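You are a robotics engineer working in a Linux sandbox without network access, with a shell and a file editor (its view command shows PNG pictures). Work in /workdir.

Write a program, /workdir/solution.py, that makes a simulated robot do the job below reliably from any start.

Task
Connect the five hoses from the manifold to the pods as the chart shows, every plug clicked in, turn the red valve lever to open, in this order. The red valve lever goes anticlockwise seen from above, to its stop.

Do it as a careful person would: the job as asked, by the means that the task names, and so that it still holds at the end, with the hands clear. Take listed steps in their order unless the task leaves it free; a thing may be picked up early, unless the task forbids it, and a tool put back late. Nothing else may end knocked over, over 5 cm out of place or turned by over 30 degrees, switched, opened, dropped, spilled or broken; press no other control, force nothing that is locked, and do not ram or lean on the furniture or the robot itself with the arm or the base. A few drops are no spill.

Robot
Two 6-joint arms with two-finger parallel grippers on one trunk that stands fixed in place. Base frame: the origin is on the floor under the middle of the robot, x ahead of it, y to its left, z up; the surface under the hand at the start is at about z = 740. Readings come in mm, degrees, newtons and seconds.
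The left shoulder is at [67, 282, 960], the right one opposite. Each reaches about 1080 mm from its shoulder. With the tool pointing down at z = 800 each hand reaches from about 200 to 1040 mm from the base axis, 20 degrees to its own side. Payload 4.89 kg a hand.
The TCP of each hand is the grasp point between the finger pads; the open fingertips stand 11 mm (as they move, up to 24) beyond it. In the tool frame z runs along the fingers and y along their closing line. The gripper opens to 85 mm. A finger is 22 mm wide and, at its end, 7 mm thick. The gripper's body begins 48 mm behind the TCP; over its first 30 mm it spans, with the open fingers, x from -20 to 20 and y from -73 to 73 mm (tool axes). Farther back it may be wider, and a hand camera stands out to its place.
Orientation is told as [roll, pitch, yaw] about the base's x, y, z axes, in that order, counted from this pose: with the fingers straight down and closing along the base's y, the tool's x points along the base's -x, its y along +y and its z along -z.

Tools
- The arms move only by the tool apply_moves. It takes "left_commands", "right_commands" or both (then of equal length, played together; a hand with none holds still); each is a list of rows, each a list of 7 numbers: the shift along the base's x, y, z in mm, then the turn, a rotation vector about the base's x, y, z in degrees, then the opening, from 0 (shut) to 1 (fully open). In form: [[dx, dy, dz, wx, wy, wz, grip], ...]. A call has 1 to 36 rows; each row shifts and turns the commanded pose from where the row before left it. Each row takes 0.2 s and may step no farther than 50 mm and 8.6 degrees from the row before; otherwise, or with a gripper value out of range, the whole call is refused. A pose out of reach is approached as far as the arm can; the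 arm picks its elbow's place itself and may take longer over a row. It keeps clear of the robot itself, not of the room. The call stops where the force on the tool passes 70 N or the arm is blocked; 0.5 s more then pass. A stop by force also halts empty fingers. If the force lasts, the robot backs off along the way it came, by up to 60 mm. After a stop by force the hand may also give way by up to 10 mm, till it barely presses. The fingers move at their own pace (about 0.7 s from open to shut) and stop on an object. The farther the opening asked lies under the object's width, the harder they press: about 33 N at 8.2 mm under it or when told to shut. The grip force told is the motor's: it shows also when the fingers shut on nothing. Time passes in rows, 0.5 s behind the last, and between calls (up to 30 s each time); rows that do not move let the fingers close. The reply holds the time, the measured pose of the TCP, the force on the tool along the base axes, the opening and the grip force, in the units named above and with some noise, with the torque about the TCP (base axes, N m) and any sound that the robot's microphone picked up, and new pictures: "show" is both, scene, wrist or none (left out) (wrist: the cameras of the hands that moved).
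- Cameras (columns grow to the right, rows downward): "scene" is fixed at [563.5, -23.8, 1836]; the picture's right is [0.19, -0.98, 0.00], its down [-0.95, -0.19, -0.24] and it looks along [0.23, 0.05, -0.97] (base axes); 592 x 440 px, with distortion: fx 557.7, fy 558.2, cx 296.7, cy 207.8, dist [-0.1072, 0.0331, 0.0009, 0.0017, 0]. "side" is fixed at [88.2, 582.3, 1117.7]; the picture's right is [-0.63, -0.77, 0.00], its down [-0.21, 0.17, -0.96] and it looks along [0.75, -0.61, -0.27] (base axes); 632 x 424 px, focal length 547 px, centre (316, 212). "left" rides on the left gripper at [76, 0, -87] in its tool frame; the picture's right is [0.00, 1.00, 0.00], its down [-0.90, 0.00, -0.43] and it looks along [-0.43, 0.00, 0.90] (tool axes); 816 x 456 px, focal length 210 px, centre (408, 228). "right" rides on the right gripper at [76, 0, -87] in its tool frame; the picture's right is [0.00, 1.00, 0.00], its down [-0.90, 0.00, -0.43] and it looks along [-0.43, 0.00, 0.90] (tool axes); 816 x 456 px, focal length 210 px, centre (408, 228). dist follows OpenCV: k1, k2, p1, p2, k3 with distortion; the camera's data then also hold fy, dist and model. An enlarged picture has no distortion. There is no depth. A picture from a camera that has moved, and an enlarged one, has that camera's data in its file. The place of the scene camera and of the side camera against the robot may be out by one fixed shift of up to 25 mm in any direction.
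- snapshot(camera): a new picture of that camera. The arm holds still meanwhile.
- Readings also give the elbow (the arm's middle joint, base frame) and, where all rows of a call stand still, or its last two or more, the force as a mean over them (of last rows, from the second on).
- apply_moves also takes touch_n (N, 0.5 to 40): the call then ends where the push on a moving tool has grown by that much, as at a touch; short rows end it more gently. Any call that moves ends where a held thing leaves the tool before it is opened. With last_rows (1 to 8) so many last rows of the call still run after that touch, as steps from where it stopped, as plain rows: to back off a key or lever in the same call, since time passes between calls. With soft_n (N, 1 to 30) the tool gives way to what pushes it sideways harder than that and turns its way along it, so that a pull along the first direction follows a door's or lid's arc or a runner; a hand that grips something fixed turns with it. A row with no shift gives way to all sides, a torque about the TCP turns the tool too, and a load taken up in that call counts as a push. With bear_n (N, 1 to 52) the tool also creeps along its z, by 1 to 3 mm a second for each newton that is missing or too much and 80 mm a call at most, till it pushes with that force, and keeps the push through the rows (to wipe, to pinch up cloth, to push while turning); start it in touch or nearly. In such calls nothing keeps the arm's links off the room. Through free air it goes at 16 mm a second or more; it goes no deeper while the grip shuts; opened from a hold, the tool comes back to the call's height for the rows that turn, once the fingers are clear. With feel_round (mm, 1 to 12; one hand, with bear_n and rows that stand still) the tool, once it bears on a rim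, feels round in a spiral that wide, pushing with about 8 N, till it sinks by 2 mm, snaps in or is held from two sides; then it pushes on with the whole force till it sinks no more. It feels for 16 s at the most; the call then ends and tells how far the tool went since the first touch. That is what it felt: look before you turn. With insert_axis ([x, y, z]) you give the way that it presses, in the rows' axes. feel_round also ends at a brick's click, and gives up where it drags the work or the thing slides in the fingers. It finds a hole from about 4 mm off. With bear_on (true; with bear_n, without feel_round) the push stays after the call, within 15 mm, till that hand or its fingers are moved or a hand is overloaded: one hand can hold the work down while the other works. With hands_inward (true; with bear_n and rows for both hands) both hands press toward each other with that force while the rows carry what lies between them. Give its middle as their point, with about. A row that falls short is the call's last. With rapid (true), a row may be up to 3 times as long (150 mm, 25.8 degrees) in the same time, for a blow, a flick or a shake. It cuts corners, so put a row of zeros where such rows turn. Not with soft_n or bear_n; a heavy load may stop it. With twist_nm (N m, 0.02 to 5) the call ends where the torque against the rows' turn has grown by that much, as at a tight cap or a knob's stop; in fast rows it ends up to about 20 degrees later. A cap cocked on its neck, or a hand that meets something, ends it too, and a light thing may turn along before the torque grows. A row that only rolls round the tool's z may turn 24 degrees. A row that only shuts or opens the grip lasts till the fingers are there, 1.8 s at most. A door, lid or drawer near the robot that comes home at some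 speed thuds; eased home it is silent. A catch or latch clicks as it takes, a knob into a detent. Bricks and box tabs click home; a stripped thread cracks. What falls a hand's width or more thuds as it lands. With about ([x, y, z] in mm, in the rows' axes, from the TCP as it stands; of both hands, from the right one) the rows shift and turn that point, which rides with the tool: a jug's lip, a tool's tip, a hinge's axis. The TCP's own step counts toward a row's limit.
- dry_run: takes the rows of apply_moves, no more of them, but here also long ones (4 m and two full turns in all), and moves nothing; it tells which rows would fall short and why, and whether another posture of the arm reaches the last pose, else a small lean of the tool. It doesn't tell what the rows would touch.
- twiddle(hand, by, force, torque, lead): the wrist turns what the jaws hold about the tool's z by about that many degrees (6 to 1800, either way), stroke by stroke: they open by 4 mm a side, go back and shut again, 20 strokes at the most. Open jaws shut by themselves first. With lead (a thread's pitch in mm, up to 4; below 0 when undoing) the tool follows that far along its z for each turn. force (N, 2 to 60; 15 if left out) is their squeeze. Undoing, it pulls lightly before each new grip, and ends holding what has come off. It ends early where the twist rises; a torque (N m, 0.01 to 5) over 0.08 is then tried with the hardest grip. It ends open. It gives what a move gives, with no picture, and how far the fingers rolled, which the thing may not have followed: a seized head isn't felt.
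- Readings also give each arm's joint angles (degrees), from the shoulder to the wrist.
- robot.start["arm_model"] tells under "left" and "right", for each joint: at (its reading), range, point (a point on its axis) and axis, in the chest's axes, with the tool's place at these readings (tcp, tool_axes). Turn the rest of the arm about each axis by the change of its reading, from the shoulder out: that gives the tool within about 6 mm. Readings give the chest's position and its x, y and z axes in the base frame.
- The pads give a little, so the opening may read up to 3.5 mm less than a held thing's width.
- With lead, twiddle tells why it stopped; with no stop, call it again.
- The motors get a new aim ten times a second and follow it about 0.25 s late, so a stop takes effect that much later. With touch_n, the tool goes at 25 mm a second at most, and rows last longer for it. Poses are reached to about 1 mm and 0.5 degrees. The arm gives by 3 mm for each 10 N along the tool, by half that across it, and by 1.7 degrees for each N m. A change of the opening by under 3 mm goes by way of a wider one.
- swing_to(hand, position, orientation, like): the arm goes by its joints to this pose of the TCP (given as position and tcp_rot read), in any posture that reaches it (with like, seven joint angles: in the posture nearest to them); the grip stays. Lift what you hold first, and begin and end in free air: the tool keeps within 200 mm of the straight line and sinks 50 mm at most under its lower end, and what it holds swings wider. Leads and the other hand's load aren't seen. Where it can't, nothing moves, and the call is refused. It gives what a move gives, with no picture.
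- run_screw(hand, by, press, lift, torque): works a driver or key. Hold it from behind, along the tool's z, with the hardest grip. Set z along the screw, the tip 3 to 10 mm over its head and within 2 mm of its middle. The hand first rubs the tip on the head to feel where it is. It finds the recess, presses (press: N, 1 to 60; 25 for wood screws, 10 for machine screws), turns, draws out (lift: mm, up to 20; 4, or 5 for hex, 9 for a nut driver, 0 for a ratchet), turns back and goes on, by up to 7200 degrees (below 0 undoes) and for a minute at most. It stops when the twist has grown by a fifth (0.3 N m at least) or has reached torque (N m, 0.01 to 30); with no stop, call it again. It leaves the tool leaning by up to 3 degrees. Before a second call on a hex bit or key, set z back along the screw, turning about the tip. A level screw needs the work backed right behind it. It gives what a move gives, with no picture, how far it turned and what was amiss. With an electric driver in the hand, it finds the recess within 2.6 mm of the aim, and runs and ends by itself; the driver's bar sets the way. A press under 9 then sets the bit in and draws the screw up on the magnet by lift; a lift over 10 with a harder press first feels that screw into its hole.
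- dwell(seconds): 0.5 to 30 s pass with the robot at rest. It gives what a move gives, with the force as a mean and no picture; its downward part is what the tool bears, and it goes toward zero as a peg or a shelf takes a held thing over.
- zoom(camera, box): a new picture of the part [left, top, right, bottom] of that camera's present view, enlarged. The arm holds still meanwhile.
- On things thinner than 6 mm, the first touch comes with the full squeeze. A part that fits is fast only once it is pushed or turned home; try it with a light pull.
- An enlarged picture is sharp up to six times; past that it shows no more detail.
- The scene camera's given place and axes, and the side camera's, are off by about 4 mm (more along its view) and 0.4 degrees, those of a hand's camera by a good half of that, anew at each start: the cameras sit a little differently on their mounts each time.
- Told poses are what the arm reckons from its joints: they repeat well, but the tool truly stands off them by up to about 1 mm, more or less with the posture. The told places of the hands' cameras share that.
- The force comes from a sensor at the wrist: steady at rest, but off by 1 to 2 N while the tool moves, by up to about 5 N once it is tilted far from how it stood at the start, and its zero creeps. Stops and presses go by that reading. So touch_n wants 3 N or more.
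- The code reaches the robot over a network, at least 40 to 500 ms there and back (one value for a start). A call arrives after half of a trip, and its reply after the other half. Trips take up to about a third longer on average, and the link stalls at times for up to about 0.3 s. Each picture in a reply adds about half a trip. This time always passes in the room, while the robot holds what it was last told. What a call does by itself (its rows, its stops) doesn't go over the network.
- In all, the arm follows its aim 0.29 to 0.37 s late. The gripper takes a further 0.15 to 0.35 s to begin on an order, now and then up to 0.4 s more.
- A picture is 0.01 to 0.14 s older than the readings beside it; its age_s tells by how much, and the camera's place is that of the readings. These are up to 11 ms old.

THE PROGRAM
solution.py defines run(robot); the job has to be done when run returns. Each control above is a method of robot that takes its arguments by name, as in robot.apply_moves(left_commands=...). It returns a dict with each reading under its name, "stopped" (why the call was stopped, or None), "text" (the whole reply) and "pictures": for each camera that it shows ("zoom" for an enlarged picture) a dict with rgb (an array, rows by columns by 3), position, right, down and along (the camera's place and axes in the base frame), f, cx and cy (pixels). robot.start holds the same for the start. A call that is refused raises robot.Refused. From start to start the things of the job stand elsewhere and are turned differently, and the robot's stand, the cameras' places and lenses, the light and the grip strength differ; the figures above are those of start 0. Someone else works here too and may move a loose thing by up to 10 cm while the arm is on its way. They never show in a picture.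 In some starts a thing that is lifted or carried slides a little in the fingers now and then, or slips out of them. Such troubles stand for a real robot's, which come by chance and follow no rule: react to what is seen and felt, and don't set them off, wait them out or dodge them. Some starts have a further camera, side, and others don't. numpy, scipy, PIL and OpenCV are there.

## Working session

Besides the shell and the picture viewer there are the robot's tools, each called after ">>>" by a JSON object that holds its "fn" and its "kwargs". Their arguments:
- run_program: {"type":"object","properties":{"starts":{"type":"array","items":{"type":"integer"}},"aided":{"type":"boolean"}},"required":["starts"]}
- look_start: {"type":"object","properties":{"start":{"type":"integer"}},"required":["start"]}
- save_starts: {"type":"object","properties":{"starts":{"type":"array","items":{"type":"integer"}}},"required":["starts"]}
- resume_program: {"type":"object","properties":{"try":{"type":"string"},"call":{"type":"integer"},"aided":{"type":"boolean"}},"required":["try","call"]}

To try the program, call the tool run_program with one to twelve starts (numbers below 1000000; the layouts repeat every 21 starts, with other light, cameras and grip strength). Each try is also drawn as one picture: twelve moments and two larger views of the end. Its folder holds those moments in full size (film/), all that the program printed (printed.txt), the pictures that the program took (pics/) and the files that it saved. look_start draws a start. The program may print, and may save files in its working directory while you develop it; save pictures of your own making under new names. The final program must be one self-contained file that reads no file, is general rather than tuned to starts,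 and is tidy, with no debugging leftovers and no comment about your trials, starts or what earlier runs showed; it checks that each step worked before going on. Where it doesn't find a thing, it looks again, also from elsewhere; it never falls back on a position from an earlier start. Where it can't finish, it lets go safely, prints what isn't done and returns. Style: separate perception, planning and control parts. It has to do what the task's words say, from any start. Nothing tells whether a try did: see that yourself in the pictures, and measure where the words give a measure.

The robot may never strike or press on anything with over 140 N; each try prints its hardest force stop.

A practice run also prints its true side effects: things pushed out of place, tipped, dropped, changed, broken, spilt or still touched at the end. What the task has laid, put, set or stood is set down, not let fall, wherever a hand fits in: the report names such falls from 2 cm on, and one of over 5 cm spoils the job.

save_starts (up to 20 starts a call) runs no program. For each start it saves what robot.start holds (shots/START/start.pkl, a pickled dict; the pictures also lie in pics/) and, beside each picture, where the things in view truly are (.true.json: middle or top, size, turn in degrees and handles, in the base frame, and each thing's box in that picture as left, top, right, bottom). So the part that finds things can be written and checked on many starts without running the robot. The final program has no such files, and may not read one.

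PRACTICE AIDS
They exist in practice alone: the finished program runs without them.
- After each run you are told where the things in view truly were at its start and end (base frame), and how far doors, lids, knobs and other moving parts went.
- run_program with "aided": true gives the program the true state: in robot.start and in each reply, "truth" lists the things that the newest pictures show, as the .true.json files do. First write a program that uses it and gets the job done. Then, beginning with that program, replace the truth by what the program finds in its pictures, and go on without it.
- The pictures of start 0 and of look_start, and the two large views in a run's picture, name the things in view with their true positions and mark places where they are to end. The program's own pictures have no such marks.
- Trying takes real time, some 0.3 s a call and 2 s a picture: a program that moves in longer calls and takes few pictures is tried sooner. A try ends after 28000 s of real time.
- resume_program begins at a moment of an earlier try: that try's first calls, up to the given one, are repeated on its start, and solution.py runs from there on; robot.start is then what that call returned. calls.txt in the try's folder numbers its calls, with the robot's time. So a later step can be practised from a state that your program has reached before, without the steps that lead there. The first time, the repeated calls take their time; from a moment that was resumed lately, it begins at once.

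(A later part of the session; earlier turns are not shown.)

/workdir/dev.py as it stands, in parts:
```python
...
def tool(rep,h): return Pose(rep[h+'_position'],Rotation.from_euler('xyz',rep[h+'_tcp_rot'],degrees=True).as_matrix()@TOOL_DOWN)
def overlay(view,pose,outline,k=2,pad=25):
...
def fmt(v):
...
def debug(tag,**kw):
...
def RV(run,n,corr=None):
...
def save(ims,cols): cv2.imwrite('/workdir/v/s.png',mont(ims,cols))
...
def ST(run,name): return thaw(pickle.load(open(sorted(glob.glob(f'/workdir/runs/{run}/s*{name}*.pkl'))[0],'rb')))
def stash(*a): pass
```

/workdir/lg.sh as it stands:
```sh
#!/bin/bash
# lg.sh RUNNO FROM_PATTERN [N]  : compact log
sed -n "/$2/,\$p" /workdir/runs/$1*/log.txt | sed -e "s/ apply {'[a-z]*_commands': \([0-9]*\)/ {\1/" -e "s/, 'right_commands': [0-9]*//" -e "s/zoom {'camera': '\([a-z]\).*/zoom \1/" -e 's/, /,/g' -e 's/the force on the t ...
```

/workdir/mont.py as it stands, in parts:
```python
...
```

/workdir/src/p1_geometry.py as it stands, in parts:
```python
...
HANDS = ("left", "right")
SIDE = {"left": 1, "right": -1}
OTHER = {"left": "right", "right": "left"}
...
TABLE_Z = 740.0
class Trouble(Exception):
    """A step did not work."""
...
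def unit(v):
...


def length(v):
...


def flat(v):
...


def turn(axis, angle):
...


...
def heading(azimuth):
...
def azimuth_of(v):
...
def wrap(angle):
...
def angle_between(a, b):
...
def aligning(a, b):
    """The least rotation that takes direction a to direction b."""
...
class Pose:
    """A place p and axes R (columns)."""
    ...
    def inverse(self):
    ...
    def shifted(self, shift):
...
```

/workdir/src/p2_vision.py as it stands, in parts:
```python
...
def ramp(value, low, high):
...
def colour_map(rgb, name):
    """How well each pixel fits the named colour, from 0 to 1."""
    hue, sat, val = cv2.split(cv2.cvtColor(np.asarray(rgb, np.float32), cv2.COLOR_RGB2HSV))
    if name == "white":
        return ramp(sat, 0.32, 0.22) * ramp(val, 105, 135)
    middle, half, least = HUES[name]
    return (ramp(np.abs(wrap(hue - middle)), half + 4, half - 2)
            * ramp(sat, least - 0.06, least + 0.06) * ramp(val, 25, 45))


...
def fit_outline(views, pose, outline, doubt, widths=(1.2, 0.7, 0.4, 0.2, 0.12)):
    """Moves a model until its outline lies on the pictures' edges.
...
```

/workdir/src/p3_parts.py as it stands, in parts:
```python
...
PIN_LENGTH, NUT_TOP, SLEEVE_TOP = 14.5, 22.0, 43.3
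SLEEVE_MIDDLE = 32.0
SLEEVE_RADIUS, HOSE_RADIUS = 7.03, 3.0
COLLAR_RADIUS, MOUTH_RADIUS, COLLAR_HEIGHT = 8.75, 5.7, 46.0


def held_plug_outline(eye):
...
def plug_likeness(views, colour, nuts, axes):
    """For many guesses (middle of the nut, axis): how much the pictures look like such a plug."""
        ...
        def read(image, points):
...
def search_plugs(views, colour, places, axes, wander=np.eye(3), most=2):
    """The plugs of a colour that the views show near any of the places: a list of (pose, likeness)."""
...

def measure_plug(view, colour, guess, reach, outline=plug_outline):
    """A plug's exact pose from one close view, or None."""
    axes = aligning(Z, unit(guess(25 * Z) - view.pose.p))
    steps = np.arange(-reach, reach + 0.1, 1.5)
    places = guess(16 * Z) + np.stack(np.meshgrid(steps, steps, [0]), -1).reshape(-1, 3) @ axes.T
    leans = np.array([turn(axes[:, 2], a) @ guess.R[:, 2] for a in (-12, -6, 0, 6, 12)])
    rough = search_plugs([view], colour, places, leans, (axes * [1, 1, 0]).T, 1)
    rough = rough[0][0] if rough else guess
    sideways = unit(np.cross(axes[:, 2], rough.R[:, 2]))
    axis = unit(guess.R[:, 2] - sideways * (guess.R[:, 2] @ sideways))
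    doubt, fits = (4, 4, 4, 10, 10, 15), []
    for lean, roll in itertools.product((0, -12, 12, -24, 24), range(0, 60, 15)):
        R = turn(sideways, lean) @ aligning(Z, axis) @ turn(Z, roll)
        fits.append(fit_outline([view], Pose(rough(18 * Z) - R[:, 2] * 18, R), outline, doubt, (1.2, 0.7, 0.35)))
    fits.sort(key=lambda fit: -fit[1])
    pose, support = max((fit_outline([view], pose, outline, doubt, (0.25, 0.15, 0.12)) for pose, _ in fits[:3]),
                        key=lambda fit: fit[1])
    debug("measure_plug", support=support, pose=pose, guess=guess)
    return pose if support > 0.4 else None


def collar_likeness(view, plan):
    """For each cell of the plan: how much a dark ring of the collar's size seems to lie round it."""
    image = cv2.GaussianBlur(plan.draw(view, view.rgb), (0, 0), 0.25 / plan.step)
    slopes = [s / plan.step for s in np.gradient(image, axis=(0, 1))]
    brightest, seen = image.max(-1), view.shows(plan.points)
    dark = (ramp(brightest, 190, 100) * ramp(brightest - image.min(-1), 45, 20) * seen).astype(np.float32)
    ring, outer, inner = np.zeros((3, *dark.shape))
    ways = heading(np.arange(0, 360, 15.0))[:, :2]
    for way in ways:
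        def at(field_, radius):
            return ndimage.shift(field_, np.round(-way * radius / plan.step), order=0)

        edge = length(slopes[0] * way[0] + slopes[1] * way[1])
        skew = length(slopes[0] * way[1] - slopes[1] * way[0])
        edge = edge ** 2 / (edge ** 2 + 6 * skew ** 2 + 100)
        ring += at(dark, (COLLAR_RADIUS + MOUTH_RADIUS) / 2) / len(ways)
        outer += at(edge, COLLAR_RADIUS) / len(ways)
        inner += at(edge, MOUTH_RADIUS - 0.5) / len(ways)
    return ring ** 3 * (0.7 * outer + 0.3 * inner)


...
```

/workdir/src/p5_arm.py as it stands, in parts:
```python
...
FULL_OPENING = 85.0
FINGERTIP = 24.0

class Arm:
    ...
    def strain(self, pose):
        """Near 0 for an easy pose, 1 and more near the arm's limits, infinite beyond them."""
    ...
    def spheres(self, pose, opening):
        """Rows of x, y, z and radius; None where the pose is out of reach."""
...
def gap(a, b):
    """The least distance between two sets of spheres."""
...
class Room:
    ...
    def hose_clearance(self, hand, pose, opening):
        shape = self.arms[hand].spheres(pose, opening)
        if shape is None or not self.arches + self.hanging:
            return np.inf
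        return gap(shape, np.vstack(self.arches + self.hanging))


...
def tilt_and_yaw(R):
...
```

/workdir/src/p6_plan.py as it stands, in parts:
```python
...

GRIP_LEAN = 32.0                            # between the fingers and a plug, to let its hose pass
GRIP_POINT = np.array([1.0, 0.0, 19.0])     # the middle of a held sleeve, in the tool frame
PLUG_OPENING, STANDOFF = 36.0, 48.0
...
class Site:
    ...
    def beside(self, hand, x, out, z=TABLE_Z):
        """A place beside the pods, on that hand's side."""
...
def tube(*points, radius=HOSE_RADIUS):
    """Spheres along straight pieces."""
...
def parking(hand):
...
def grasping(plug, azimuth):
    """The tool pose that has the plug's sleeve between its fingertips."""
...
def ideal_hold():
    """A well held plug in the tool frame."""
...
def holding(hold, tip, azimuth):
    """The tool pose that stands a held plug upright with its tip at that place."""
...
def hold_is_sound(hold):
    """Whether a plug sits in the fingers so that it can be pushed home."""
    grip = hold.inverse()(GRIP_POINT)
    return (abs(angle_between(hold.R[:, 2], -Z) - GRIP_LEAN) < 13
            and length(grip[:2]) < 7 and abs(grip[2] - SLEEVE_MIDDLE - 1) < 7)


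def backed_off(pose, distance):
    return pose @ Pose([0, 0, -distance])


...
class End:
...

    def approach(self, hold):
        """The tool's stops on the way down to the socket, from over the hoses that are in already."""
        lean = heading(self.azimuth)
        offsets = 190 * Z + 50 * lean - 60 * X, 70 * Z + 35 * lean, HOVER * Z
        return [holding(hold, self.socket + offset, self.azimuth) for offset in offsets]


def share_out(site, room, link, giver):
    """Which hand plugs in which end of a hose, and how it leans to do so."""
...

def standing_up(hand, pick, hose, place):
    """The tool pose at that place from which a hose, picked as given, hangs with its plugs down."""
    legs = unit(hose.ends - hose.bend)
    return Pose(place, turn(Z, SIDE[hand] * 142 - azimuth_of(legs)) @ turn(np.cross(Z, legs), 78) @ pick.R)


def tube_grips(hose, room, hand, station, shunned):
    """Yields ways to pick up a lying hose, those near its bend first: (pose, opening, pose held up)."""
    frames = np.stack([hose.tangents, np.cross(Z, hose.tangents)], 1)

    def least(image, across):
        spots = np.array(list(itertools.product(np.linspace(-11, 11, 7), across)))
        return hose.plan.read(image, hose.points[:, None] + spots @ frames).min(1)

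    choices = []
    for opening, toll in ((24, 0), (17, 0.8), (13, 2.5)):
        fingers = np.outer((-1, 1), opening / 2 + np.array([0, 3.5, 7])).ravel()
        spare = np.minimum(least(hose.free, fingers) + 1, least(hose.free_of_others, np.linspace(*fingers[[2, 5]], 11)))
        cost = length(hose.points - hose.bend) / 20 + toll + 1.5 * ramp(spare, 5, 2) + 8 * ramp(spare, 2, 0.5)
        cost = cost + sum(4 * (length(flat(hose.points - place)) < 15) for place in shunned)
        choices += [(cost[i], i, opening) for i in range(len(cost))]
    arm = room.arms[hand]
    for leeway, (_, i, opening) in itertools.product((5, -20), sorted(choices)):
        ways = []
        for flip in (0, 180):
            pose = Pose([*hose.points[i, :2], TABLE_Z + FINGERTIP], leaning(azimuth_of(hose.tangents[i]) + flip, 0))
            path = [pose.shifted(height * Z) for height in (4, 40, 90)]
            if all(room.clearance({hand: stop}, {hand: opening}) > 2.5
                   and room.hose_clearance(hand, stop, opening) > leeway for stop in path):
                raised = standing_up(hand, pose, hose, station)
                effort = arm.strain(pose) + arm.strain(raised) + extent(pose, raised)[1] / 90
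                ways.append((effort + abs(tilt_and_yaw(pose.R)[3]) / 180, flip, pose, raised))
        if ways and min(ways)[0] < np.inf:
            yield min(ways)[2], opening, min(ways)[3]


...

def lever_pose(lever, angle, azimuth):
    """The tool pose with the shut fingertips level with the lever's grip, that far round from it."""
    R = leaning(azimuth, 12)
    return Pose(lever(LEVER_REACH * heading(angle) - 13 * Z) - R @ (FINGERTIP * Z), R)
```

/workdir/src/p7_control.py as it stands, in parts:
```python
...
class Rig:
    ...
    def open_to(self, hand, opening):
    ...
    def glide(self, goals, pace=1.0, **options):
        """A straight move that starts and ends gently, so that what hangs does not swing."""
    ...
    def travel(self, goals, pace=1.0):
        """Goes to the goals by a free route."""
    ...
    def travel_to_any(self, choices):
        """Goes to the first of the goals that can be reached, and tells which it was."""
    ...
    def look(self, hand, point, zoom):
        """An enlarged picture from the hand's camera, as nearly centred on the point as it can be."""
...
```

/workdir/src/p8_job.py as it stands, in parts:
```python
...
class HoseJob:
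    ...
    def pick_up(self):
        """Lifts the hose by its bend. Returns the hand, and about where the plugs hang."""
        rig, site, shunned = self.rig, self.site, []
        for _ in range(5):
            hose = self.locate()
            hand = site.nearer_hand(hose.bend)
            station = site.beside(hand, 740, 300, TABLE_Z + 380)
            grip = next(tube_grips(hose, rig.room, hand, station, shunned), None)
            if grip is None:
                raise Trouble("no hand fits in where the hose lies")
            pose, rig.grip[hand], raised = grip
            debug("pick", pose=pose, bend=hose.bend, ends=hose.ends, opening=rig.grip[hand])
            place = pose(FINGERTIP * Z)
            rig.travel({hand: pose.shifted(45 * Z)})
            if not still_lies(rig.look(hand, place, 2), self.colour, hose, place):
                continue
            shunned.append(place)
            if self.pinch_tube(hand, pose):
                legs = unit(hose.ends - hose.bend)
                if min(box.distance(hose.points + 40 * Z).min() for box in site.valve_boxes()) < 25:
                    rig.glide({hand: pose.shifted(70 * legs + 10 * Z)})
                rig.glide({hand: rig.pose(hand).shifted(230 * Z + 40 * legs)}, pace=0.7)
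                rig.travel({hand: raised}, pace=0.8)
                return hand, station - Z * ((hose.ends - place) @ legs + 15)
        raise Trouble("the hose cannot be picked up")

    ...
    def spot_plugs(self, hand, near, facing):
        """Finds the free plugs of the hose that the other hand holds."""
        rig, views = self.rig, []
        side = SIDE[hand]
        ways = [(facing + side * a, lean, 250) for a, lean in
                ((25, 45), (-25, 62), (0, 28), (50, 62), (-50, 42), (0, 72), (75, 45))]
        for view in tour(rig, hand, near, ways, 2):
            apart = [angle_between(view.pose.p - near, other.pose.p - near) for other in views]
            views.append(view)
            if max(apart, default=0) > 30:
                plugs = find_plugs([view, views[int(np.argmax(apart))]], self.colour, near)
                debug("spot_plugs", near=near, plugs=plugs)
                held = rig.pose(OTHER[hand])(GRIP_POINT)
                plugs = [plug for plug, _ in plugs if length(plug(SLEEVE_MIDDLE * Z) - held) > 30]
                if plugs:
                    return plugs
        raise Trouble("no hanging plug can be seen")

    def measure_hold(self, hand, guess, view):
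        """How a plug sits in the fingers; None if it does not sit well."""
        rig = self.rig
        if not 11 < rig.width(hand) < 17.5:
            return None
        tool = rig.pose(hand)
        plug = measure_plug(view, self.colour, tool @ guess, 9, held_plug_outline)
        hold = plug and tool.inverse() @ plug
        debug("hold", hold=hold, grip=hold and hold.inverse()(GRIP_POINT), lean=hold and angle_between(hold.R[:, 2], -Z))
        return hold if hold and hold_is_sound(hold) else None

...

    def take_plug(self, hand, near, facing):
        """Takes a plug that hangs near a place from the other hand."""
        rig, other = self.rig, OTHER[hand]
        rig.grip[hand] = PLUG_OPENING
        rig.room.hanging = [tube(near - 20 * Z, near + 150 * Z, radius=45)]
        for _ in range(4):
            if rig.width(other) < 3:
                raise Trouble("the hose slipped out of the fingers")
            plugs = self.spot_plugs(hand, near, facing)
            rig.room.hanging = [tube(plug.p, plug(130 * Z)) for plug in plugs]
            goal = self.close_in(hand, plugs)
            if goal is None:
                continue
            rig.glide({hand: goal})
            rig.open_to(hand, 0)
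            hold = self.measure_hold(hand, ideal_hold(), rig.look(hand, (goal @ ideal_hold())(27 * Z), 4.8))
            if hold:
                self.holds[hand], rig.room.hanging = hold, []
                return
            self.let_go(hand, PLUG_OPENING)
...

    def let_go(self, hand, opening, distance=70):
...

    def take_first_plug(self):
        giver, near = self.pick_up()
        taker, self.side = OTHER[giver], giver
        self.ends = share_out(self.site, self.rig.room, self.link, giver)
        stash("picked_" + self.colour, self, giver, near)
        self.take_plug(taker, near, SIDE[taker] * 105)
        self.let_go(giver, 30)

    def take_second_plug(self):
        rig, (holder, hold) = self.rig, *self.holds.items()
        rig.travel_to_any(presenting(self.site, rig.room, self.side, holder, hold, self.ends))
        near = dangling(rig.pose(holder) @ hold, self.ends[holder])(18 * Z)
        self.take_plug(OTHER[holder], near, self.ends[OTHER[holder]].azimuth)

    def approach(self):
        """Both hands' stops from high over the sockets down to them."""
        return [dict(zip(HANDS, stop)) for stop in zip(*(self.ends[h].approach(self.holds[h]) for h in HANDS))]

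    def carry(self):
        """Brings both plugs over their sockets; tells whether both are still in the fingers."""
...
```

View /workdir/v/s.png

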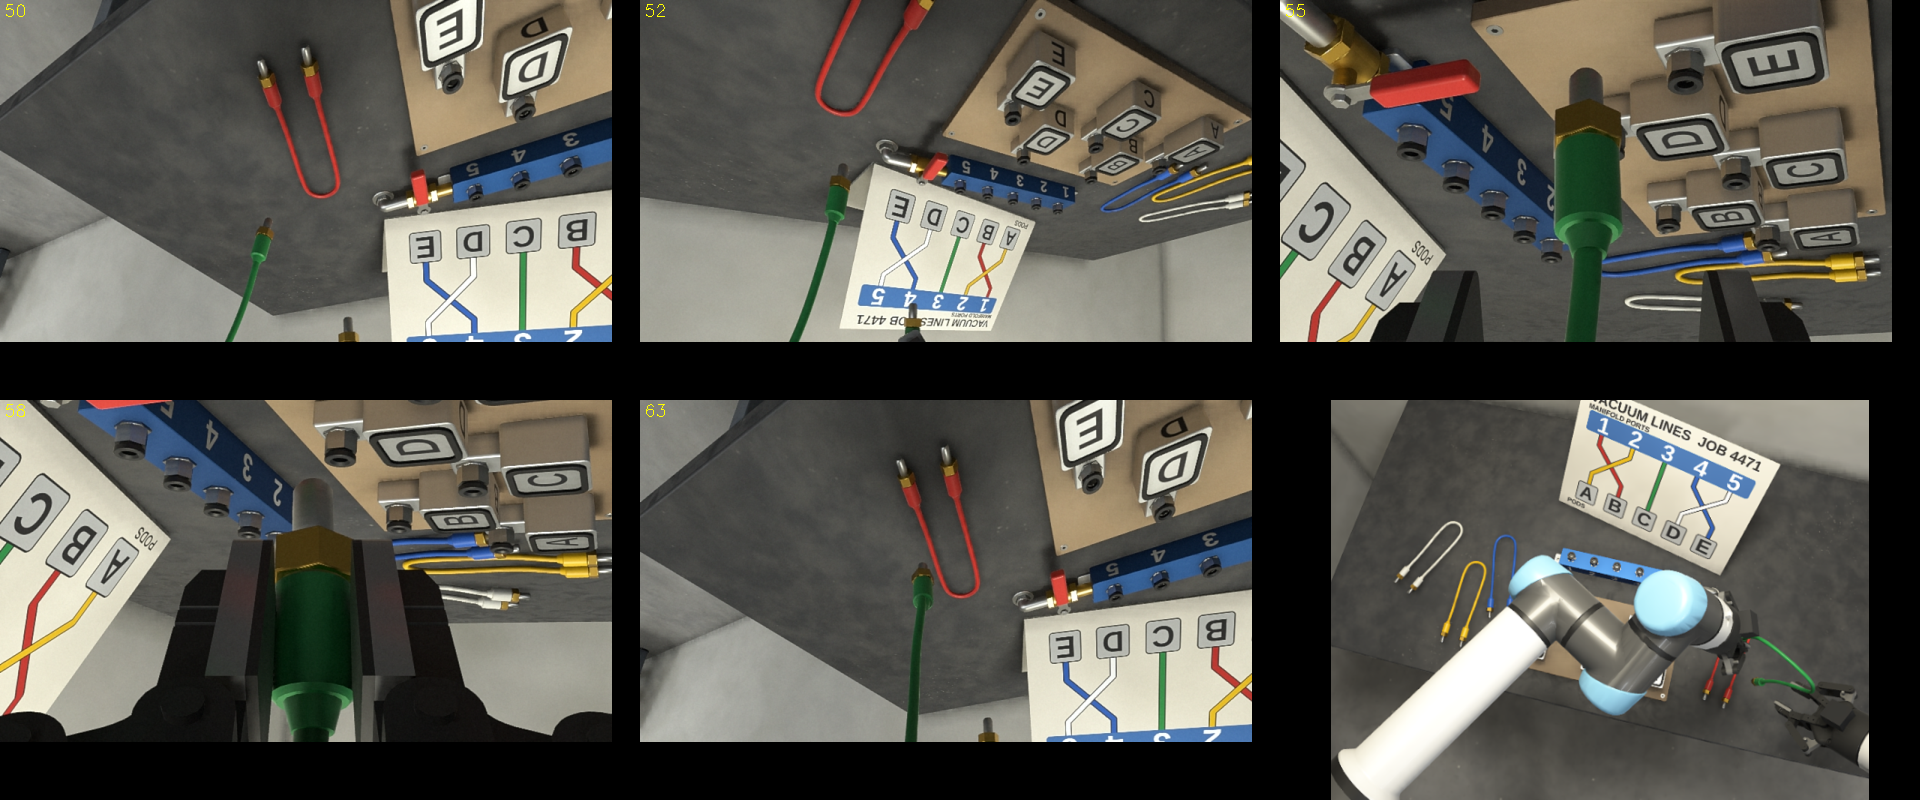

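```bash
cd /workdir && python3 - <<'E'
from dev import *
job,giver,near=ST('017_start7','picked'); rig=job.rig
ims=[]
for n in (58,73,88):
    v=RV('017_start7',n,rig.correction); tool=v.told@rig.mount['right'].inverse(); g=tool@ideal_hold()
    fits=[]
    for dx in (0,-4,-8,-12):
      for dz in (0,-4,4):
        for roll in (0,20,40):
            g2=tool@ideal_hold().shifted([dx,0,dz])@Pose(R=turn(Z,roll))
            fits.append(fit_outline([v],g2,held_plug_outline,(4,4,4,10,10,15)))
    p,s=max(fits,key=lambda f:f[1]); h=tool.inverse()@p; print(s,fmt(h),h.inverse()(GRIP_POINT),angle_between(h.R[:,2],-Z))
    print(plug_likeness([v],'green',p(18*Z)[None],p.R[:,2][None]))
    ims.append(overlay(v,p,held_plug_outline,1.2,60))
save(ims,4)
E
./lg.sh 017 '^83 ' 30 | grep '#\|zoom'
```

```text
0.6048794846938279 [ 6.4  0.5 50.6]^[-0.48  0.01 -0.88] [-10.27  -1.5   30.3 ] 28.491506311015634
[0.15]
0.5797774211415484 [12.3  0.5 49.7]^[-0.51  0.01 -0.86] [-5.81 -1.63 32.15] 30.81849492578573
[0.14]
0.5990044970430611 [ 9.   1.  49.9]^[-0.49 -0.   -0.87] [-8.15 -0.57 30.83] 29.292368626633714
[0.11]
85 zoom r
  # measure_plug support=0.65 pose=[ 705.2 -301.3  881.6]^[-0.14 -0.17  0.98] guess=[ 703.5 -302.3  885.4]^[-0.14 -0.18  0.97]
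88 zoom r
  # measure_plug support=0.27 pose=[ 702.4 -306.   883.1]^[0.13 0.27 0.95] guess=[ 705.  -301.4  881.1]^[-0.14 -0.16  0.98]
  # hold hold=None grip=None lean=None
93 zoom r
95 zoom r
  # spot_plugs near=[ 655.63 -239.98  902.06] plugs=[]
97 zoom r
  # spot_plugs near=[ 655.63 -239.98  902.06] plugs=[[[ 693.3 -299.9  888.6]^[ 0.06 -0.21  0.98],0.69]]
100 zoom r
  # measure_plug support=0.67 pose=[ 703.5 -300.9  880.3]^[-0.15 -0.16  0.98] guess=[ 693.3 -299.9  888.6]^[ 0.06 -0.21  0.98]
102 zoom r
  # measure_plug support=0.62 pose=[ 704.  -300.7  880. ]^[-0.14 -0.16  0.98] guess=[ 703.5 -300.9  880.3]^[-0.15 -0.16  0.98]
105 zoom r
```

View /workdir/v/s.png

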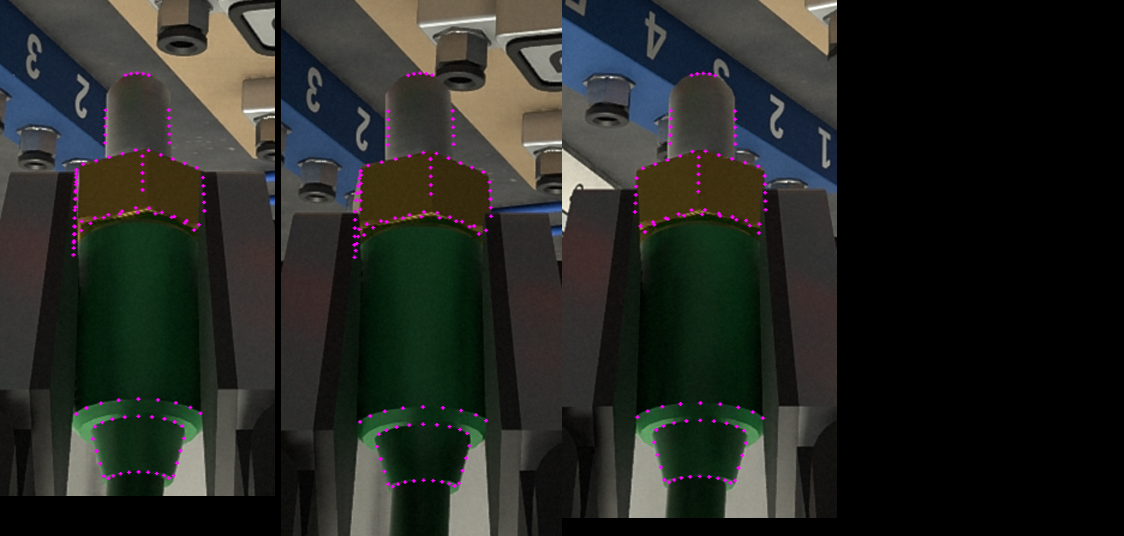

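```bash
cd /workdir && python3 - <<'E'
s=open('src/p2_vision.py').read()
s=s.replace("ramp(val, 25, 45)","ramp(val, 16, 32)")
open('src/p2_vision.py','w').write(s)

s=open('src/p3_parts.py').read()
old=s[s.index("def measure_plug("):s.index("def collar_likeness")]
new='''def fit_plug(view, starts, outline):
    """The best fit of a plug's outline from any of the starts, whichever way its nut is turned."""
    doubt = (4, 4, 4, 10, 10, 15)
    fits = [fit_outline([view], start @ Pose(R=turn(Z, roll)), outline, doubt, (1.2, 0.7, 0.35))
            for start in starts for roll in range(0, 60, 15)]
    fits = [fit_outline([view], pose, outline, doubt, (0.25, 0.15, 0.12))
            for pose, _ in sorted(fits, key=lambda fit: -fit[1])[:3]]
    return max(fits, key=lambda fit: fit[1])


def swung(plug, axis, angle, height):
    """The plug turned about a point of its own axis."""
    R = turn(axis, angle) @ plug.R
    return Pose(plug(height * Z) - height * R[:, 2], R)


def measure_plug(view, colour, guess, reach):
    """A hanging plug's exact pose from one close view, or None."""
    axes = aligning(Z, unit(guess(25 * Z) - view.pose.p))
    steps = np.arange(-reach, reach + 0.1, 1.5)
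    places = guess(16 * Z) + np.stack(np.meshgrid(steps, steps, [0]), -1).reshape(-1, 3) @ axes.T
    leans = np.array([turn(axes[:, 2], a) @ guess.R[:, 2] for a in (-12, -6, 0, 6, 12)])
    rough = search_plugs([view], colour, places, leans, (axes * [1, 1, 0]).T, 1)
    rough = rough[0][0] if rough else guess
    sideways = unit(np.cross(axes[:, 2], rough.R[:, 2]))
    axis = unit(guess.R[:, 2] - sideways * (guess.R[:, 2] @ sideways))
    start = Pose(rough(18 * Z) - 18 * axis, aligning(Z, axis))
    for depths in ((0,), (-24, -12, 0, 12, 24)):
        starts = [swung(start, sideways, lean, 18).shifted(depth * axes[:, 2])
                  for lean in (0, -12, 12, -24, 24) for depth in depths]
        plug, support = fit_plug(view, starts, plug_outline)
        debug("measure_plug", support=support, pose=plug, guess=guess)
        if support > SURE_FIT:
            break
    return plug if support > LEAST_FIT else None


def measure_held_plug(view, tool, hold):
    """A held plug's exact pose in the tool frame, from a guess at it; or None."""
    for shifts in ([(0, 0, 0)], itertools.product((-8, -4, 0, 4, 8), (-7, -3.5, 0, 3.5), (-12, 0, 12))):
        starts = [tool @ swung(hold, Y, lean, SLEEVE_MIDDLE).shifted(x * X + s * hold.R[:, 2]) for x, s, lean in shifts]
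        plug, support = fit_plug(view, starts, held_plug_outline)
        debug("measure_held", support=support, hold=tool.inverse() @ plug)
        if support > SURE_FIT:
            break
    return tool.inverse() @ plug if support > LEAST_FIT else None


'''
s=s.replace(old,new).replace("= 8.75, 5.7, 46.0\n","= 8.75, 5.7, 46.0\nLEAST_FIT, SURE_FIT = 0.4, 0.5     # shares of an outline that find an edge\n")
open('src/p3_parts.py','w').write(s)

s=open('src/p6_plan.py').read()
s=s.replace("GRIP_LEAN = 32.0","GRIP_LEAN = 36.0")
old=s[s.index("    grip = hold.inverse()(GRIP_POINT)"):s.index("def backed_off")]
new='''    sleeve = hold(np.arange(NUT_TOP, SLEEVE_TOP)[:, None] * Z)
    on_pads = (np.abs(sleeve[:, 0]) < PAD_HALF_WIDTH) & (sleeve[:, 2] < FINGERTIP)
    return on_pads.sum() >= 10 and abs(angle_between(hold.R[:, 2], -Z) - GRIP_LEAN + 2) < 12


def marked(plug, outward):
    """The plug with its x axis towards the outside of the hose's curve."""
    y = unit(np.cross(plug.R[:, 2], outward))
    return Pose(plug.p, np.stack([np.cross(y, plug.R[:, 2]), y, plug.R[:, 2]], 1))


'''
s=s.replace(old,new)
old=s[s.index("def standing_up"):s.index("def tube_grips")]
s=s.replace(old,'')
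s=s.replace("def tube_grips(hose, room, hand, station, shunned):","def tube_grips(hose, room, hand, shunned):").replace("(pose, opening, pose held up)","(pose, opening)")
old=s[s.index("                raised = standing_up"):s.index("def lever_pose")]
new='''                ways.append((arm.strain(pose.shifted(200 * Z)) + abs(tilt_and_yaw(pose.R)[3]) / 180, flip, pose))
        if ways and min(ways)[0] < np.inf:
            yield min(ways)[2], opening


def plug_grasps(room, poses, hand, plugs, end):
    """Ways for a hand to take a hanging plug, the easiest and least twisting first.

    Each is (cost, plug, azimuth of the wrist).
    """
    choices, openings = [], {hand: PLUG_OPENING, OTHER[hand]: 2 * SLEEVE_RADIUS}
    for plug, azimuth in itertools.product(plugs, SIDE[hand] * np.arange(30, 231, 10.0)):
        twist = wrap(azimuth - azimuth_of(plug.R[:, 0]) - end.azimuth + end.outward)
        cost = (twist / 45) ** 2
        hoses = room.arches + [tube(other.p, other(90 * Z), radius=SLEEVE_RADIUS) for other in plugs if other is not plug]
        for pose in (grasping(plug, azimuth), backed_off(grasping(plug, azimuth), STANDOFF)):
            clearance = room.clearance({**poses, hand: pose}, openings, [hand])
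            if clearance < 3:
                break
            shape = room.arms[hand].spheres(pose, PLUG_OPENING)
            cost += room.arms[hand].strain(pose) + 2 * ramp(clearance, 25, 3)
            cost += sum(6 * ramp(gap(shape, hose), 10, -10) for hose in hoses)
        else:
            choices.append((cost, plug, azimuth))
    return sorted(choices, key=lambda choice: choice[0])


def offerings(site, room, giver, pick, hose, end):
    """Ways to hold up a picked hose for the other hand, the best first: (pose, where its plugs will hang)."""
    legs, choices = unit(hose.ends - hose.bend), []
    across = np.cross(Z, legs)
    for x, out, azimuth in itertools.product((730, 670), (300, 230), (85, 145)):
        yaw = turn(Z, SIDE[giver] * azimuth - azimuth_of(legs))
        pose = Pose(site.beside(giver, x, out, TABLE_Z + 380), yaw @ turn(across, 78) @ pick.R)
        middle = pose(FINGERTIP * Z) + yaw @ turn(across, 90) @ flat(hose.ends - pick.p) - SLEEVE_MIDDLE * Z
        plugs = [marked(Pose(middle + 50 * way), way) for way in (yaw @ across, -yaw @ across)]
        grasps = plug_grasps(room, {giver: pose}, OTHER[giver], plugs, end)
        cost = room.arms[giver].strain(pose) + (730 - x) / 200 + (300 - out) / 200 + (grasps[0][0] if grasps else 99)
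        choices.append((cost, pose, plugs))
    debug("offerings", costs=[c[0] for c in choices])
    return [choice[1:] for choice in sorted(choices, key=lambda choice: choice[0])]


def dangling(held):
    """Where the free plug may be expected when the other is held upright."""
    outward = -unit(flat(held.R[:, 0]))
    return marked(Pose(held.p + 75 * outward - 105 * Z, aligning(Z, Z + 0.22 * outward)), outward)


def presentings(site, room, side, holder, hold, ends):
    """Poses, the best first, in which one hand holds its plug and the other waits to take the second."""
    taker, choices = OTHER[holder], []
    ahead = 35 * heading(ends[holder].outward)
    for out, x, height, yaw in itertools.product((300, 230, 160, 90), (760, 700), (250, 310), (0, -30, 30)):
        pose = holding(hold, site.beside(side, x, out, TABLE_Z + height) + ahead, ends[holder].azimuth + yaw)
        plug = dangling(pose @ hold)
        grasp = grasping(plug, azimuth_of(plug.R[:, 0]) + ends[taker].azimuth - ends[taker].outward)
        cost = (300 - out) / 100 + (760 - x) / 150 + height / 200 + abs(yaw) / 100
        for poses in ({holder: pose, taker: backed_off(grasp, distance)} for distance in (0, 130)):
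            cost += 10 * ramp(room.clearance(poses, dict.fromkeys(HANDS, PLUG_OPENING)), 25, -20)
            cost += sum(min(room.arms[h].strain(poses[h]), 20)
                        + 3 * ramp(room.hose_clearance(h, poses[h], PLUG_OPENING), 40, 0) for h in HANDS)
        choices += [(cost, poses), (cost + 3, {holder: pose, taker: parking(taker)})]
    return [poses for _, poses in sorted(choices, key=lambda choice: choice[0])]


'''
s=s.replace(old,new)
open('src/p6_plan.py','w').write(s)
s=open('src/p5_arm.py').read()
s=s.replace("FINGERTIP = 24.0","FINGERTIP, PAD_HALF_WIDTH = 24.0, 11.0")
open('src/p5_arm.py','w').write(s)

s=open('src/p8_job.py').read()
s=s.replace('''        """Lifts the hose by its bend. Returns the hand, and about where the plugs hang."""''','''        """Lifts the hose by its bend. Returns the hand, its pose at the table and the hose as it lay."""''')
s=s.replace('''            station = site.beside(hand, 740, 300, TABLE_Z + 380)
''','').replace("hand, station, shunned","hand, shunned").replace("pose, rig.grip[hand], raised = grip","pose, rig.grip[hand] = grip")
s=s.replace('''shifted(230 * Z + 40 * legs)}, pace=0.7)
                rig.travel({hand: raised}, pace=0.8)
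                return hand, station - Z * ((hose.ends - place) @ legs + 15)''','''shifted(220 * Z + 40 * legs)}, pace=0.7)
                return hand, pose, hose''')
old=s[s.index("                held = rig.pose(OTHER[hand])(GRIP_POINT)"):s.index('        raise Trouble("no hanging')]
new='''                held = rig.pose(OTHER[hand])(GRIP_POINT)
                plugs = [plug for plug, _ in plugs if length(plug(SLEEVE_MIDDLE * Z) - held) > 30]
                if plugs:
                    inside = (plugs[0].p + plugs[1].p) / 2 if len(plugs) == 2 else held
                    return [marked(plug, flat(plug.p - inside)) for plug in plugs]
'''
s=s.replace(old,new)
old=s[s.index("        tool = rig.pose(hand)\n        plug = measure_plug"):s.index("    def take_plug")]
new='''        hold = measure_held_plug(view, rig.pose(hand), guess)
        return marked(hold, guess.R[:, 0]) if hold and hold_is_sound(hold) else None

    def close_in(self, hand, plugs):
        """Brings the open fingers round one of the plugs. Returns its pose in the tool frame, or None."""
        rig = self.rig
        grasps = [grasp[1:] for grasp in plug_grasps(rig.room, rig.poses(), hand, plugs, self.ends[hand])[:8]]
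        plug, azimuth = grasps[rig.travel_to_any({hand: backed_off(grasping(*grasp), STANDOFF)} for grasp in grasps)]
        debug("close_in", azimuth=azimuth, twist=wrap(azimuth - azimuth_of(plug.R[:, 0]) - self.ends[hand].azimuth + self.ends[hand].outward))
        for _ in range(3):
            seen = measure_plug(rig.look(hand, plug(25 * Z), 4.6), self.colour, plug, 22)
            if seen is None:
                return None
            moved, plug = length(seen(SLEEVE_MIDDLE * Z) - plug(SLEEVE_MIDDLE * Z)), marked(seen, plug.R[:, 0])
            if moved < 5:
                break
            rig.glide({hand: backed_off(grasping(plug, azimuth), STANDOFF)})
        rig.glide({hand: grasping(plug, azimuth)})
        return rig.pose(hand).inverse() @ plug

'''
s=s.replace(old,new)
old=s[s.index("            goal = self.close_in(hand, plugs)"):s.index("            if hold:\n")]
new='''            guess = self.close_in(hand, plugs)
            if guess is None:
                continue
            rig.open_to(hand, 0)
            hold = self.measure_hold(hand, guess, rig.look(hand, rig.pose(hand)(guess(27 * Z)), 4.6))
'''
s=s.replace(old,new)
old=s[s.index("    def take_first_plug"):s.index("    def approach")]
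new='''    def take_first_plug(self):
        rig = self.rig
        giver, pick, hose = self.pick_up()
        taker, self.side = OTHER[giver], giver
        self.ends = share_out(self.site, rig.room, self.link, giver)
        offers = offerings(self.site, rig.room, giver, pick, hose, self.ends[taker])
        _, plugs = offers[rig.travel_to_any({giver: pose} for pose, _ in offers)]
        near = (plugs[0].p + plugs[1].p) / 2 + 18 * Z
        stash("picked_" + self.colour, self, giver, near)
        self.take_plug(taker, near, SIDE[taker] * 110)
        self.let_go(giver, 30)

    def take_second_plug(self):
        rig, (holder, hold) = self.rig, *self.holds.items()
        rig.travel_to_any(presentings(self.site, rig.room, self.side, holder, hold, self.ends))
        plug, end = dangling(rig.pose(holder) @ hold), self.ends[OTHER[holder]]
        self.take_plug(OTHER[holder], plug(18 * Z), azimuth_of(plug.R[:, 0]) + end.azimuth - end.outward)

'''
s=s.replace(old,new)
open('src/p8_job.py','w').write(s)
from dev import *
import time
job,giver,near=ST('017_start7','picked'); rig=job.rig
for n in (45,58,73,88):
    v=RV('017_start7',n,rig.correction); tool=v.told@rig.mount[v.cam].inverse(); t=time.time()
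    h=measure_held_plug(v,tool,ideal_hold()); print(h and hold_is_sound(h),time.time()-t)
job,=ST('013_start7','hover'); rig=job.rig
v=RV('014_start7',66,rig.correction); tool=v.told@rig.mount[v.cam].inverse(); h=measure_held_plug(v,tool,job.holds['right']); print(h and hold_is_sound(h))
E
python3 build.py
```

```text
  # measure_held support=0.69 hold=[19.6  0.2 45.5]^[-0.52 -0.   -0.85]
True 0.06963515281677246
  # measure_held support=0.20 hold=[19.  -1.  49.6]^[-0.69  0.03 -0.73]
  # measure_held support=0.62 hold=[ 6.2  0.5 50.9]^[-0.48  0.01 -0.88]
False 2.6619203090667725
  # measure_held support=0.58 hold=[12.4  0.1 49.7]^[-0.51  0.02 -0.86]
True 0.06756019592285156
  # measure_held support=0.22 hold=[18.9 -2.1 47.7]^[-0.54  0.1  -0.83]
  # measure_held support=0.59 hold=[ 8.9  1.  50. ]^[-0.49 -0.   -0.87]
True 2.6855227947235107
  # measure_held support=0.25 hold=[22.  -4.3 43.1]^[-0.45  0.13 -0.89]
  # measure_held support=0.26 hold=[37.5 -2.2 30.4]^[-0.61  0.08 -0.79]
None
```

>>> {"fn": "run_program", "kwargs": {"starts": [7], "aided": true}}

```text
start 7: the program crashed; ended at 209 s after 98 calls; force stops 0; side effects: vl yellow hose a is still touched; picture: runs/018_start7/film.png
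truly, at the start (base frame, mm): red hose middle [782.0, -290.0, 744.0]; red hose plug middle [684.0, -249.0, 747.0], turned -100.0 degrees; red hose plug middle [675.0, -292.0, 747.0], turned -101.0 degrees; yellow hose middle [776.0, 317.0, 744.0]; yellow hose plug middle [671.0, 339.0, 747.0], turned -90.0 degrees; yellow hose plug middle [671.0, 295.0, 747.0], turned -90.0 degrees; green hose middle [797.0, -365.0, 744.0]; green hose plug middle [691.0, -345.0, 747.0], turned -88.0 degrees; green hose plug middle [694.0, -389.0, 747.0], turned -89.0 degrees; blue hose middle [856.0, 257.0, 744.0]; blue hose plug middle [749.0, 256.0, 747.0], turned -78.0 degrees; blue hose plug middle [759.0, 213.0, 747.0], turned -78.0 degrees; white hose middle [863.0, 422.0, 744.0]; white hose plug middle [776.0, 483.0, 747.0], turned -113.0 degrees; white hose plug middle [759.0, 443.0, 747.0], turned -113.0 degrees; red valve lever middle [856.0, -170.0, 785.0], turned to 0.0 degrees (shut 0.0, open 90.0)
truly, at the end (base frame, mm): red hose middle [783.0, -289.0, 744.0]; red hose plug middle [684.0, -249.0, 747.0], turned -100.0 degrees; red hose plug middle [676.0, -292.0, 747.0], turned -100.0 degrees; yellow hose middle [750.0, 250.0, 1068.0]; yellow hose plug middle [726.0, 313.0, 1013.0], turned -79.0 degrees; yellow hose plug middle [747.0, 255.0, 938.0], turned -76.0 degrees; green hose middle [813.0, 3.0, 891.0]; green hose plug middle [728.0, 0.0, 793.0], turned 1.0 degrees; green hose plug middle [900.0, 0.0, 795.0], turned 0.0 degrees; blue hose middle [856.0, 257.0, 744.0]; blue hose plug middle [749.0, 256.0, 747.0], turned -78.0 degrees; blue hose plug middle [759.0, 213.0, 747.0], turned -78.0 degrees; white hose middle [863.0, 422.0, 744.0]; white hose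 plug middle [776.0, 483.0, 747.0], turned -113.0 degrees; white hose plug middle [759.0, 443.0, 747.0], turned -113.0 degrees; red valve lever middle [856.0, -170.0, 785.0], turned to 0.0 degrees (shut 0.0, open 90.0)
truly, parts that move: red valve lever turns from 0 (shut) to 90 (open) degrees: 0 at the start, 0 to 0 on the way, 0 at the end
real 201 s cpu 18 s
Traceback (most recent call last):
  File "solution.py", line 1679, in run
    try: _run(_Proxy(robot))
         ~~~~^^^^^^^^^^^^^^^
  File "solution.py", line 1631, in run
    HoseJob(rig, site, link).connect()
    ~~~~~~~~~~~~~~~~~~~~~~~~~~~~~~~~^^
  File "solution.py", line 1594, in connect
    self.take_second_plug()
    ~~~~~~~~~~~~~~~~~~~~~^^
  File "solution.py", line 1528, in take_second_plug
    self.take_plug(OTHER[holder], plug(18 * Z), azimuth_of(plug.R[:, 0]) + end.azimuth - end.outward)
    ~~~~~~~~~~~~~~^^^^^^^^^^^^^^^^^^^^^^^^^^^^^^^^^^^^^^^^^^^^^^^^^^^^^^^^^^^^^^^^^^^^^^^^^^^^^^^^^^^
  File "solution.py", line 1496, in take_plug
    guess = self.close_in(hand, plugs)
  File "solution.py", line 1473, in close_in
    plug, azimuth = grasps[rig.travel_to_any({hand: backed_off(grasping(*grasp), STANDOFF)} for grasp in grasps)]
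                           ~~~~~~~~~~~~~~~~~^^^^^^^^^^^^^^^^^^^^^^^^^^^^^^^^^^^^^^^^^^^^^^^^^^^^^^^^^^^^^^^^^^^^
  File "solution.py", line 1274, in travel_to_any
    raise NoWay("none of the poses can be reached")
<run_path>.NoWay: none of the poses can be reached
```

```bash
cd /workdir && ./lg.sh 018 '== known' 200 190 | grep -v zoom | awk '/== both/{p=1} p||/#/'
```

```text
  # pick pose=[ 869.  -362.3  764. ]^[ 0.  0. -1.] bend=[ 868.37 -363.06  744.  ] ends=[ 704.74 -366.88  744.  ] opening=24
  # share_out cost=0.53 ends={left:[[899.68  -0.52 787.25],105],right:[[728.81  -0.37 785.35],-180]}
  # offerings costs=[0.68,3.48,0.97,3.73,0.70,3.66,1.14,1.70]
  # spot_plugs near=[ 728.67 -277.1   936.71] plugs=[[[ 774.6 -250.2  925.5]^[-0.07 -0.09  0.99],0.99],[[ 671.6 -252.9  929.5]^[ 0.11 -0.06  0.99],0.99]]
  # close_in azimuth=110.00 twist=3.80
  # measure_plug support=0.68 pose=[ 774.3 -247.4  925.8]^[-0.08 -0.09  0.99] guess=[ 774.6 -250.2  925.5]^[-0.07 -0.09  0.99]
  # measure_held support=0.66 hold=[20.  -0.  45.9]^[-0.58 -0.   -0.81]
  # spot_plugs near=[ 664.03 -335.7   902.68] plugs=[[[ 675.5 -333.9  888.1]^[-0.14 -0.16  0.98],0.87]]
  # close_in azimuth=-150.00 twist=1.76
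  # measure_plug support=0.60 pose=[ 677.5 -333.   885.5]^[-0.16 -0.16  0.97] guess=[ 675.5 -333.9  888.1]^[-0.14 -0.16  0.98]
  # measure_held support=0.61 hold=[19.4  0.7 44.6]^[-0.58 -0.01 -0.81]
  == both_green
55 t123.9 {9} L [779.8,-289.7,1029.3] [-0.2,-34.9,-66.4] F[0.9,1.3,-0.2] w14.4/31.1 | R [597.4,-349.0,1009.9] [1.2,-36.9,4.1] F[0.9,0.1,-1.0] w14.8/30.6 left hand out of reach,approached as 
56 t127.6 {15} L [824.0,58.0,1027.0] [-0.2,-36.0,-74.7] F[0.5,0.7,-0.6] w14.4/30.9 | R [608.4,-0.5,1022.3] [-0.8,-35.4,0.4] F[1.0,-0.3,-1.2] w14.8/30.4 
57 t129.7 {7} L [888.0,43.2,906.7] [0.2,-35.8,-75.0] F[1.1,1.3,-0.4] w14.4/30.4 | R [684.0,-0.8,903.3] [-0.1,-35.9,-0.1] F[0.5,0.3,-1.3] w14.8/31.2 
58 t131.6 {6} L [896.6,9.5,842.1] [0.1,-35.7,-75.1] F[0.7,1.7,0.0] w14.4/31.2 | R [718.2,-0.8,839.0] [-0.7,-35.8,0.7] F[0.5,-0.5,-1.0] w14.8/30.4 
  # measure_held support=0.68 hold=[19.7  0.3 45.8]^[-0.58 -0.01 -0.81]
  # aim collar=[900.17  -0.01 787.25] socket=[899.68  -0.52 787.25]
60 t133.4 {3} L [897.6,10.9,839.1] [-0.5,-35.6,-74.7] F[0.8,1.1,0.0] w14.4/30.6 
  # measure_held support=0.70 hold=[19.5  0.3 44.2]^[-0.58 -0.   -0.82]
  # aim collar=[727.22  -0.53 785.35] socket=[728.81  -0.37 785.35]
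62 t134.9 {3} R [718.4,-0.6,835.6] [-0.3,-35.1,-0.1] F[0.7,-0.4,-1.1] w14.8/30.8 
63 t136.8 {5,'touch_n': 5} L [897.5,10.2,831.0] [-0.5,-35.7,-74.7] F[1.0,0.9,0.6] w14.4/30.8 stopped in row 5 (left hand): touch
  # enter depth=4.93
64 t138.6 {5,'touch_n': 5} R [720.0,-0.5,828.8] [-0.2,-35.6,-0.1] F[3.0,0.5,-1.4] w14.8/31.3 stopped in row 5 (right hand): touch
  # enter depth=3.86
65 t141.5 {16,'touch_n': 21} L [897.4,10.6,821.3] [-0.2,-36.0,-75.1] F[1.5,0.8,1.8] w14.4/30.7 heard: snap ; stopped in row 12 (left hand): touch
  # push clicked=True depth=14.57
66 t143.1 {8,'touch_n': 7} L [897.3,10.3,821.5] [-0.3,-35.5,-75.0] F[0.5,2.0,-2.4] w14.4/30.6 stopped in row 5 (left hand): touch
  # pull depth=14.47
67 t146.2 {16,'touch_n': 21} R [719.3,-0.4,816.7] [-0.3,-35.6,-0.2] F[1.7,0.3,-0.6] w14.4/30.9 heard: snap ; stopped in row 12 (right hand): touch
  # push clicked=True depth=15.96
68 t147.6 {8,'touch_n': 7} R [719.3,-0.4,816.7] [-0.3,-35.5,-0.2] F[1.0,-0.3,-0.9] w14.4/31.1 stopped in row 4 (right hand): touch
  # pull depth=15.97
69 t149.3 {2} L [897.3,10.4,821.5] [-0.3,-35.7,-75.0] F[1.2,1.6,0.1] w24.1/0.1 | R [718.3,-0.7,816.9] [-0.3,-35.5,-0.2] F[0.3,0.0,-1.2] w24.4/0.0 
70 t151.4 {7} L [885.6,54.0,871.8] [-0.3,-35.7,-75.0] F[1.2,1.0,-0.6] w24.1/0.1 | R [673.8,-0.3,867.2] [-0.3,-35.5,-0.2] F[0.2,-0.4,-1.3] w24.4/0.1 
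71 t153.5 {7} L [866.4,127.5,977.6] [-0.3,-35.7,-75.0] F[1.1,1.1,-0.7] w24.1/0.1 | R [597.8,0.3,973.2] [-0.3,-35.5,-0.2] F[0.6,-0.4,-0.7] w24.4/0.0 
  == done_green
72 t158.1 {19} L [835.6,338.1,1063.6] [-0.1,0.2,0.0] F[0.4,0.2,-0.2] w24.1/0.0 | R [833.7,-341.8,1065.1] [0.0,-0.1,-0.1] F[-0.2,0.5,0.3] w24.4/0.0 
  # pick pose=[804.3 341.3 764. ]^[ 0.  0. -1.] bend=[848.71 316.83 744.  ] ends=[681.83 316.79 744.  ] opening=24
74 t161.9 {11} L [803.9,340.8,808.2] [0.0,-0.1,0.0] F[0.4,0.1,0.0] w24.1/0.0 
76 t163.6 {4} L [804.4,342.0,782.9] [0.0,-0.1,0.0] F[0.1,0.2,0.0] w24.1/0.1 
77 t165.9 {7,'touch_n': 4} L [804.3,341.7,763.4] [0.0,-0.1,0.0] F[0.5,-0.1,0.6] w24.1/0.0 stopped in row 7 (left hand): touch
78 t166.8 {1} L [804.2,342.1,764.2] [0.0,-0.1,0.0] F[0.1,-0.1,0.0] w24.1/0.1 
79 t168.3 {2} L [804.2,342.1,764.3] [0.1,-0.1,-0.5] F[0.0,0.2,-0.2] w5.5/31.0 
80 t171.6 {13} L [764.0,341.5,985.3] [0.0,-0.1,-0.5] F[0.2,0.1,-1.1] w5.5/31.3 
  # share_out cost=1.08 ends={left:[[899.75  51.07 787.13],90],right:[[728.75 126.41 784.95],-180]}
  # offerings costs=[0.73,0.27,1.05,0.52,0.98,0.59,1.31,0.84]
81 t177.4 {19} L [730.0,299.7,1119.2] [0.9,-77.9,-35.7] F[1.9,1.1,-2.0] w5.5/30.7 
  == picked_yellow
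82 t182.8 {23} R [690.2,219.4,1146.6] [-0.2,-45.1,45.0] F[0.6,0.0,-1.4] w36.3/0.1 
84 t186.3 {13} R [746.4,154.5,1120.4] [0.4,-61.7,94.7] F[0.5,0.1,-0.9] w36.3/0.1 
  # spot_plugs near=[735.17 265.91 978.58] plugs=[[[775.7 351.6 893.8]^[ 0.08 -0.01  1.  ],0.97],[[731.7 296.4 961.7]^[ 0.09 -0.    1.  ],0.96]]
86 t189.9 {8} R [733.7,258.3,1049.8] [6.6,-35.1,76.3] F[1.0,0.0,-0.2] w36.3/0.0 
  # close_in azimuth=-100.00 twist=4.55
  # measure_plug support=0.70 pose=[733.6 301.  959.8]^[ 0.06 -0.12  0.99] guess=[731.7 296.4 961.7]^[ 0.09 -0.    1.  ]
88 t192.0 {5} R [734.0,285.3,1006.1] [5.5,-42.0,76.6] F[0.9,-0.4,-0.9] w36.3/0.1 
89 t193.7 {2} R [734.0,285.3,1006.0] [5.5,-42.0,76.6] F[0.4,-0.4,-0.8] w14.4/30.1 
  # measure_held support=0.77 hold=[19.6 -0.1 45.2]^[-0.58 -0.01 -0.82]
91 t195.4 {2} L [730.1,300.1,1119.1] [0.8,-77.9,-35.6] F[1.9,0.4,-1.1] w30.3/0.0 
92 t197.3 {6} L [673.1,339.3,1134.0] [0.9,-77.9,-35.7] F[1.9,0.3,-1.5] w30.3/0.1 
93 t201.2 {14,'left_commands': 14} L [800.8,393.9,1042.1] [-13.4,-30.3,-57.9] F[0.8,1.0,-0.2] w30.3/0.1 | R [719.9,308.9,1037.4] [-0.7,-35.4,30.4] F[0.4,0.0,-1.3] w14.4/29.9 
94 t202.7 {4} L [800.4,394.1,1070.7] [-13.4,-30.3,-57.9] F[1.2,1.0,-0.9] w36.3/0.1 
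95 t205.2 {9} L [759.1,354.4,1070.0] [-0.3,-44.9,-40.0] F[1.9,0.5,-0.5] w36.3/0.1 
97 t208.8 {13} L [807.4,424.1,1044.4] [0.0,-62.2,-90.0] F[1.0,2.0,0.1] w36.3/0.1 
  # spot_plugs near=[807.84 314.88 901.81] plugs=[[[745.2 253.1 919.1]^[0.11 0.2  0.97],0.71]]
```

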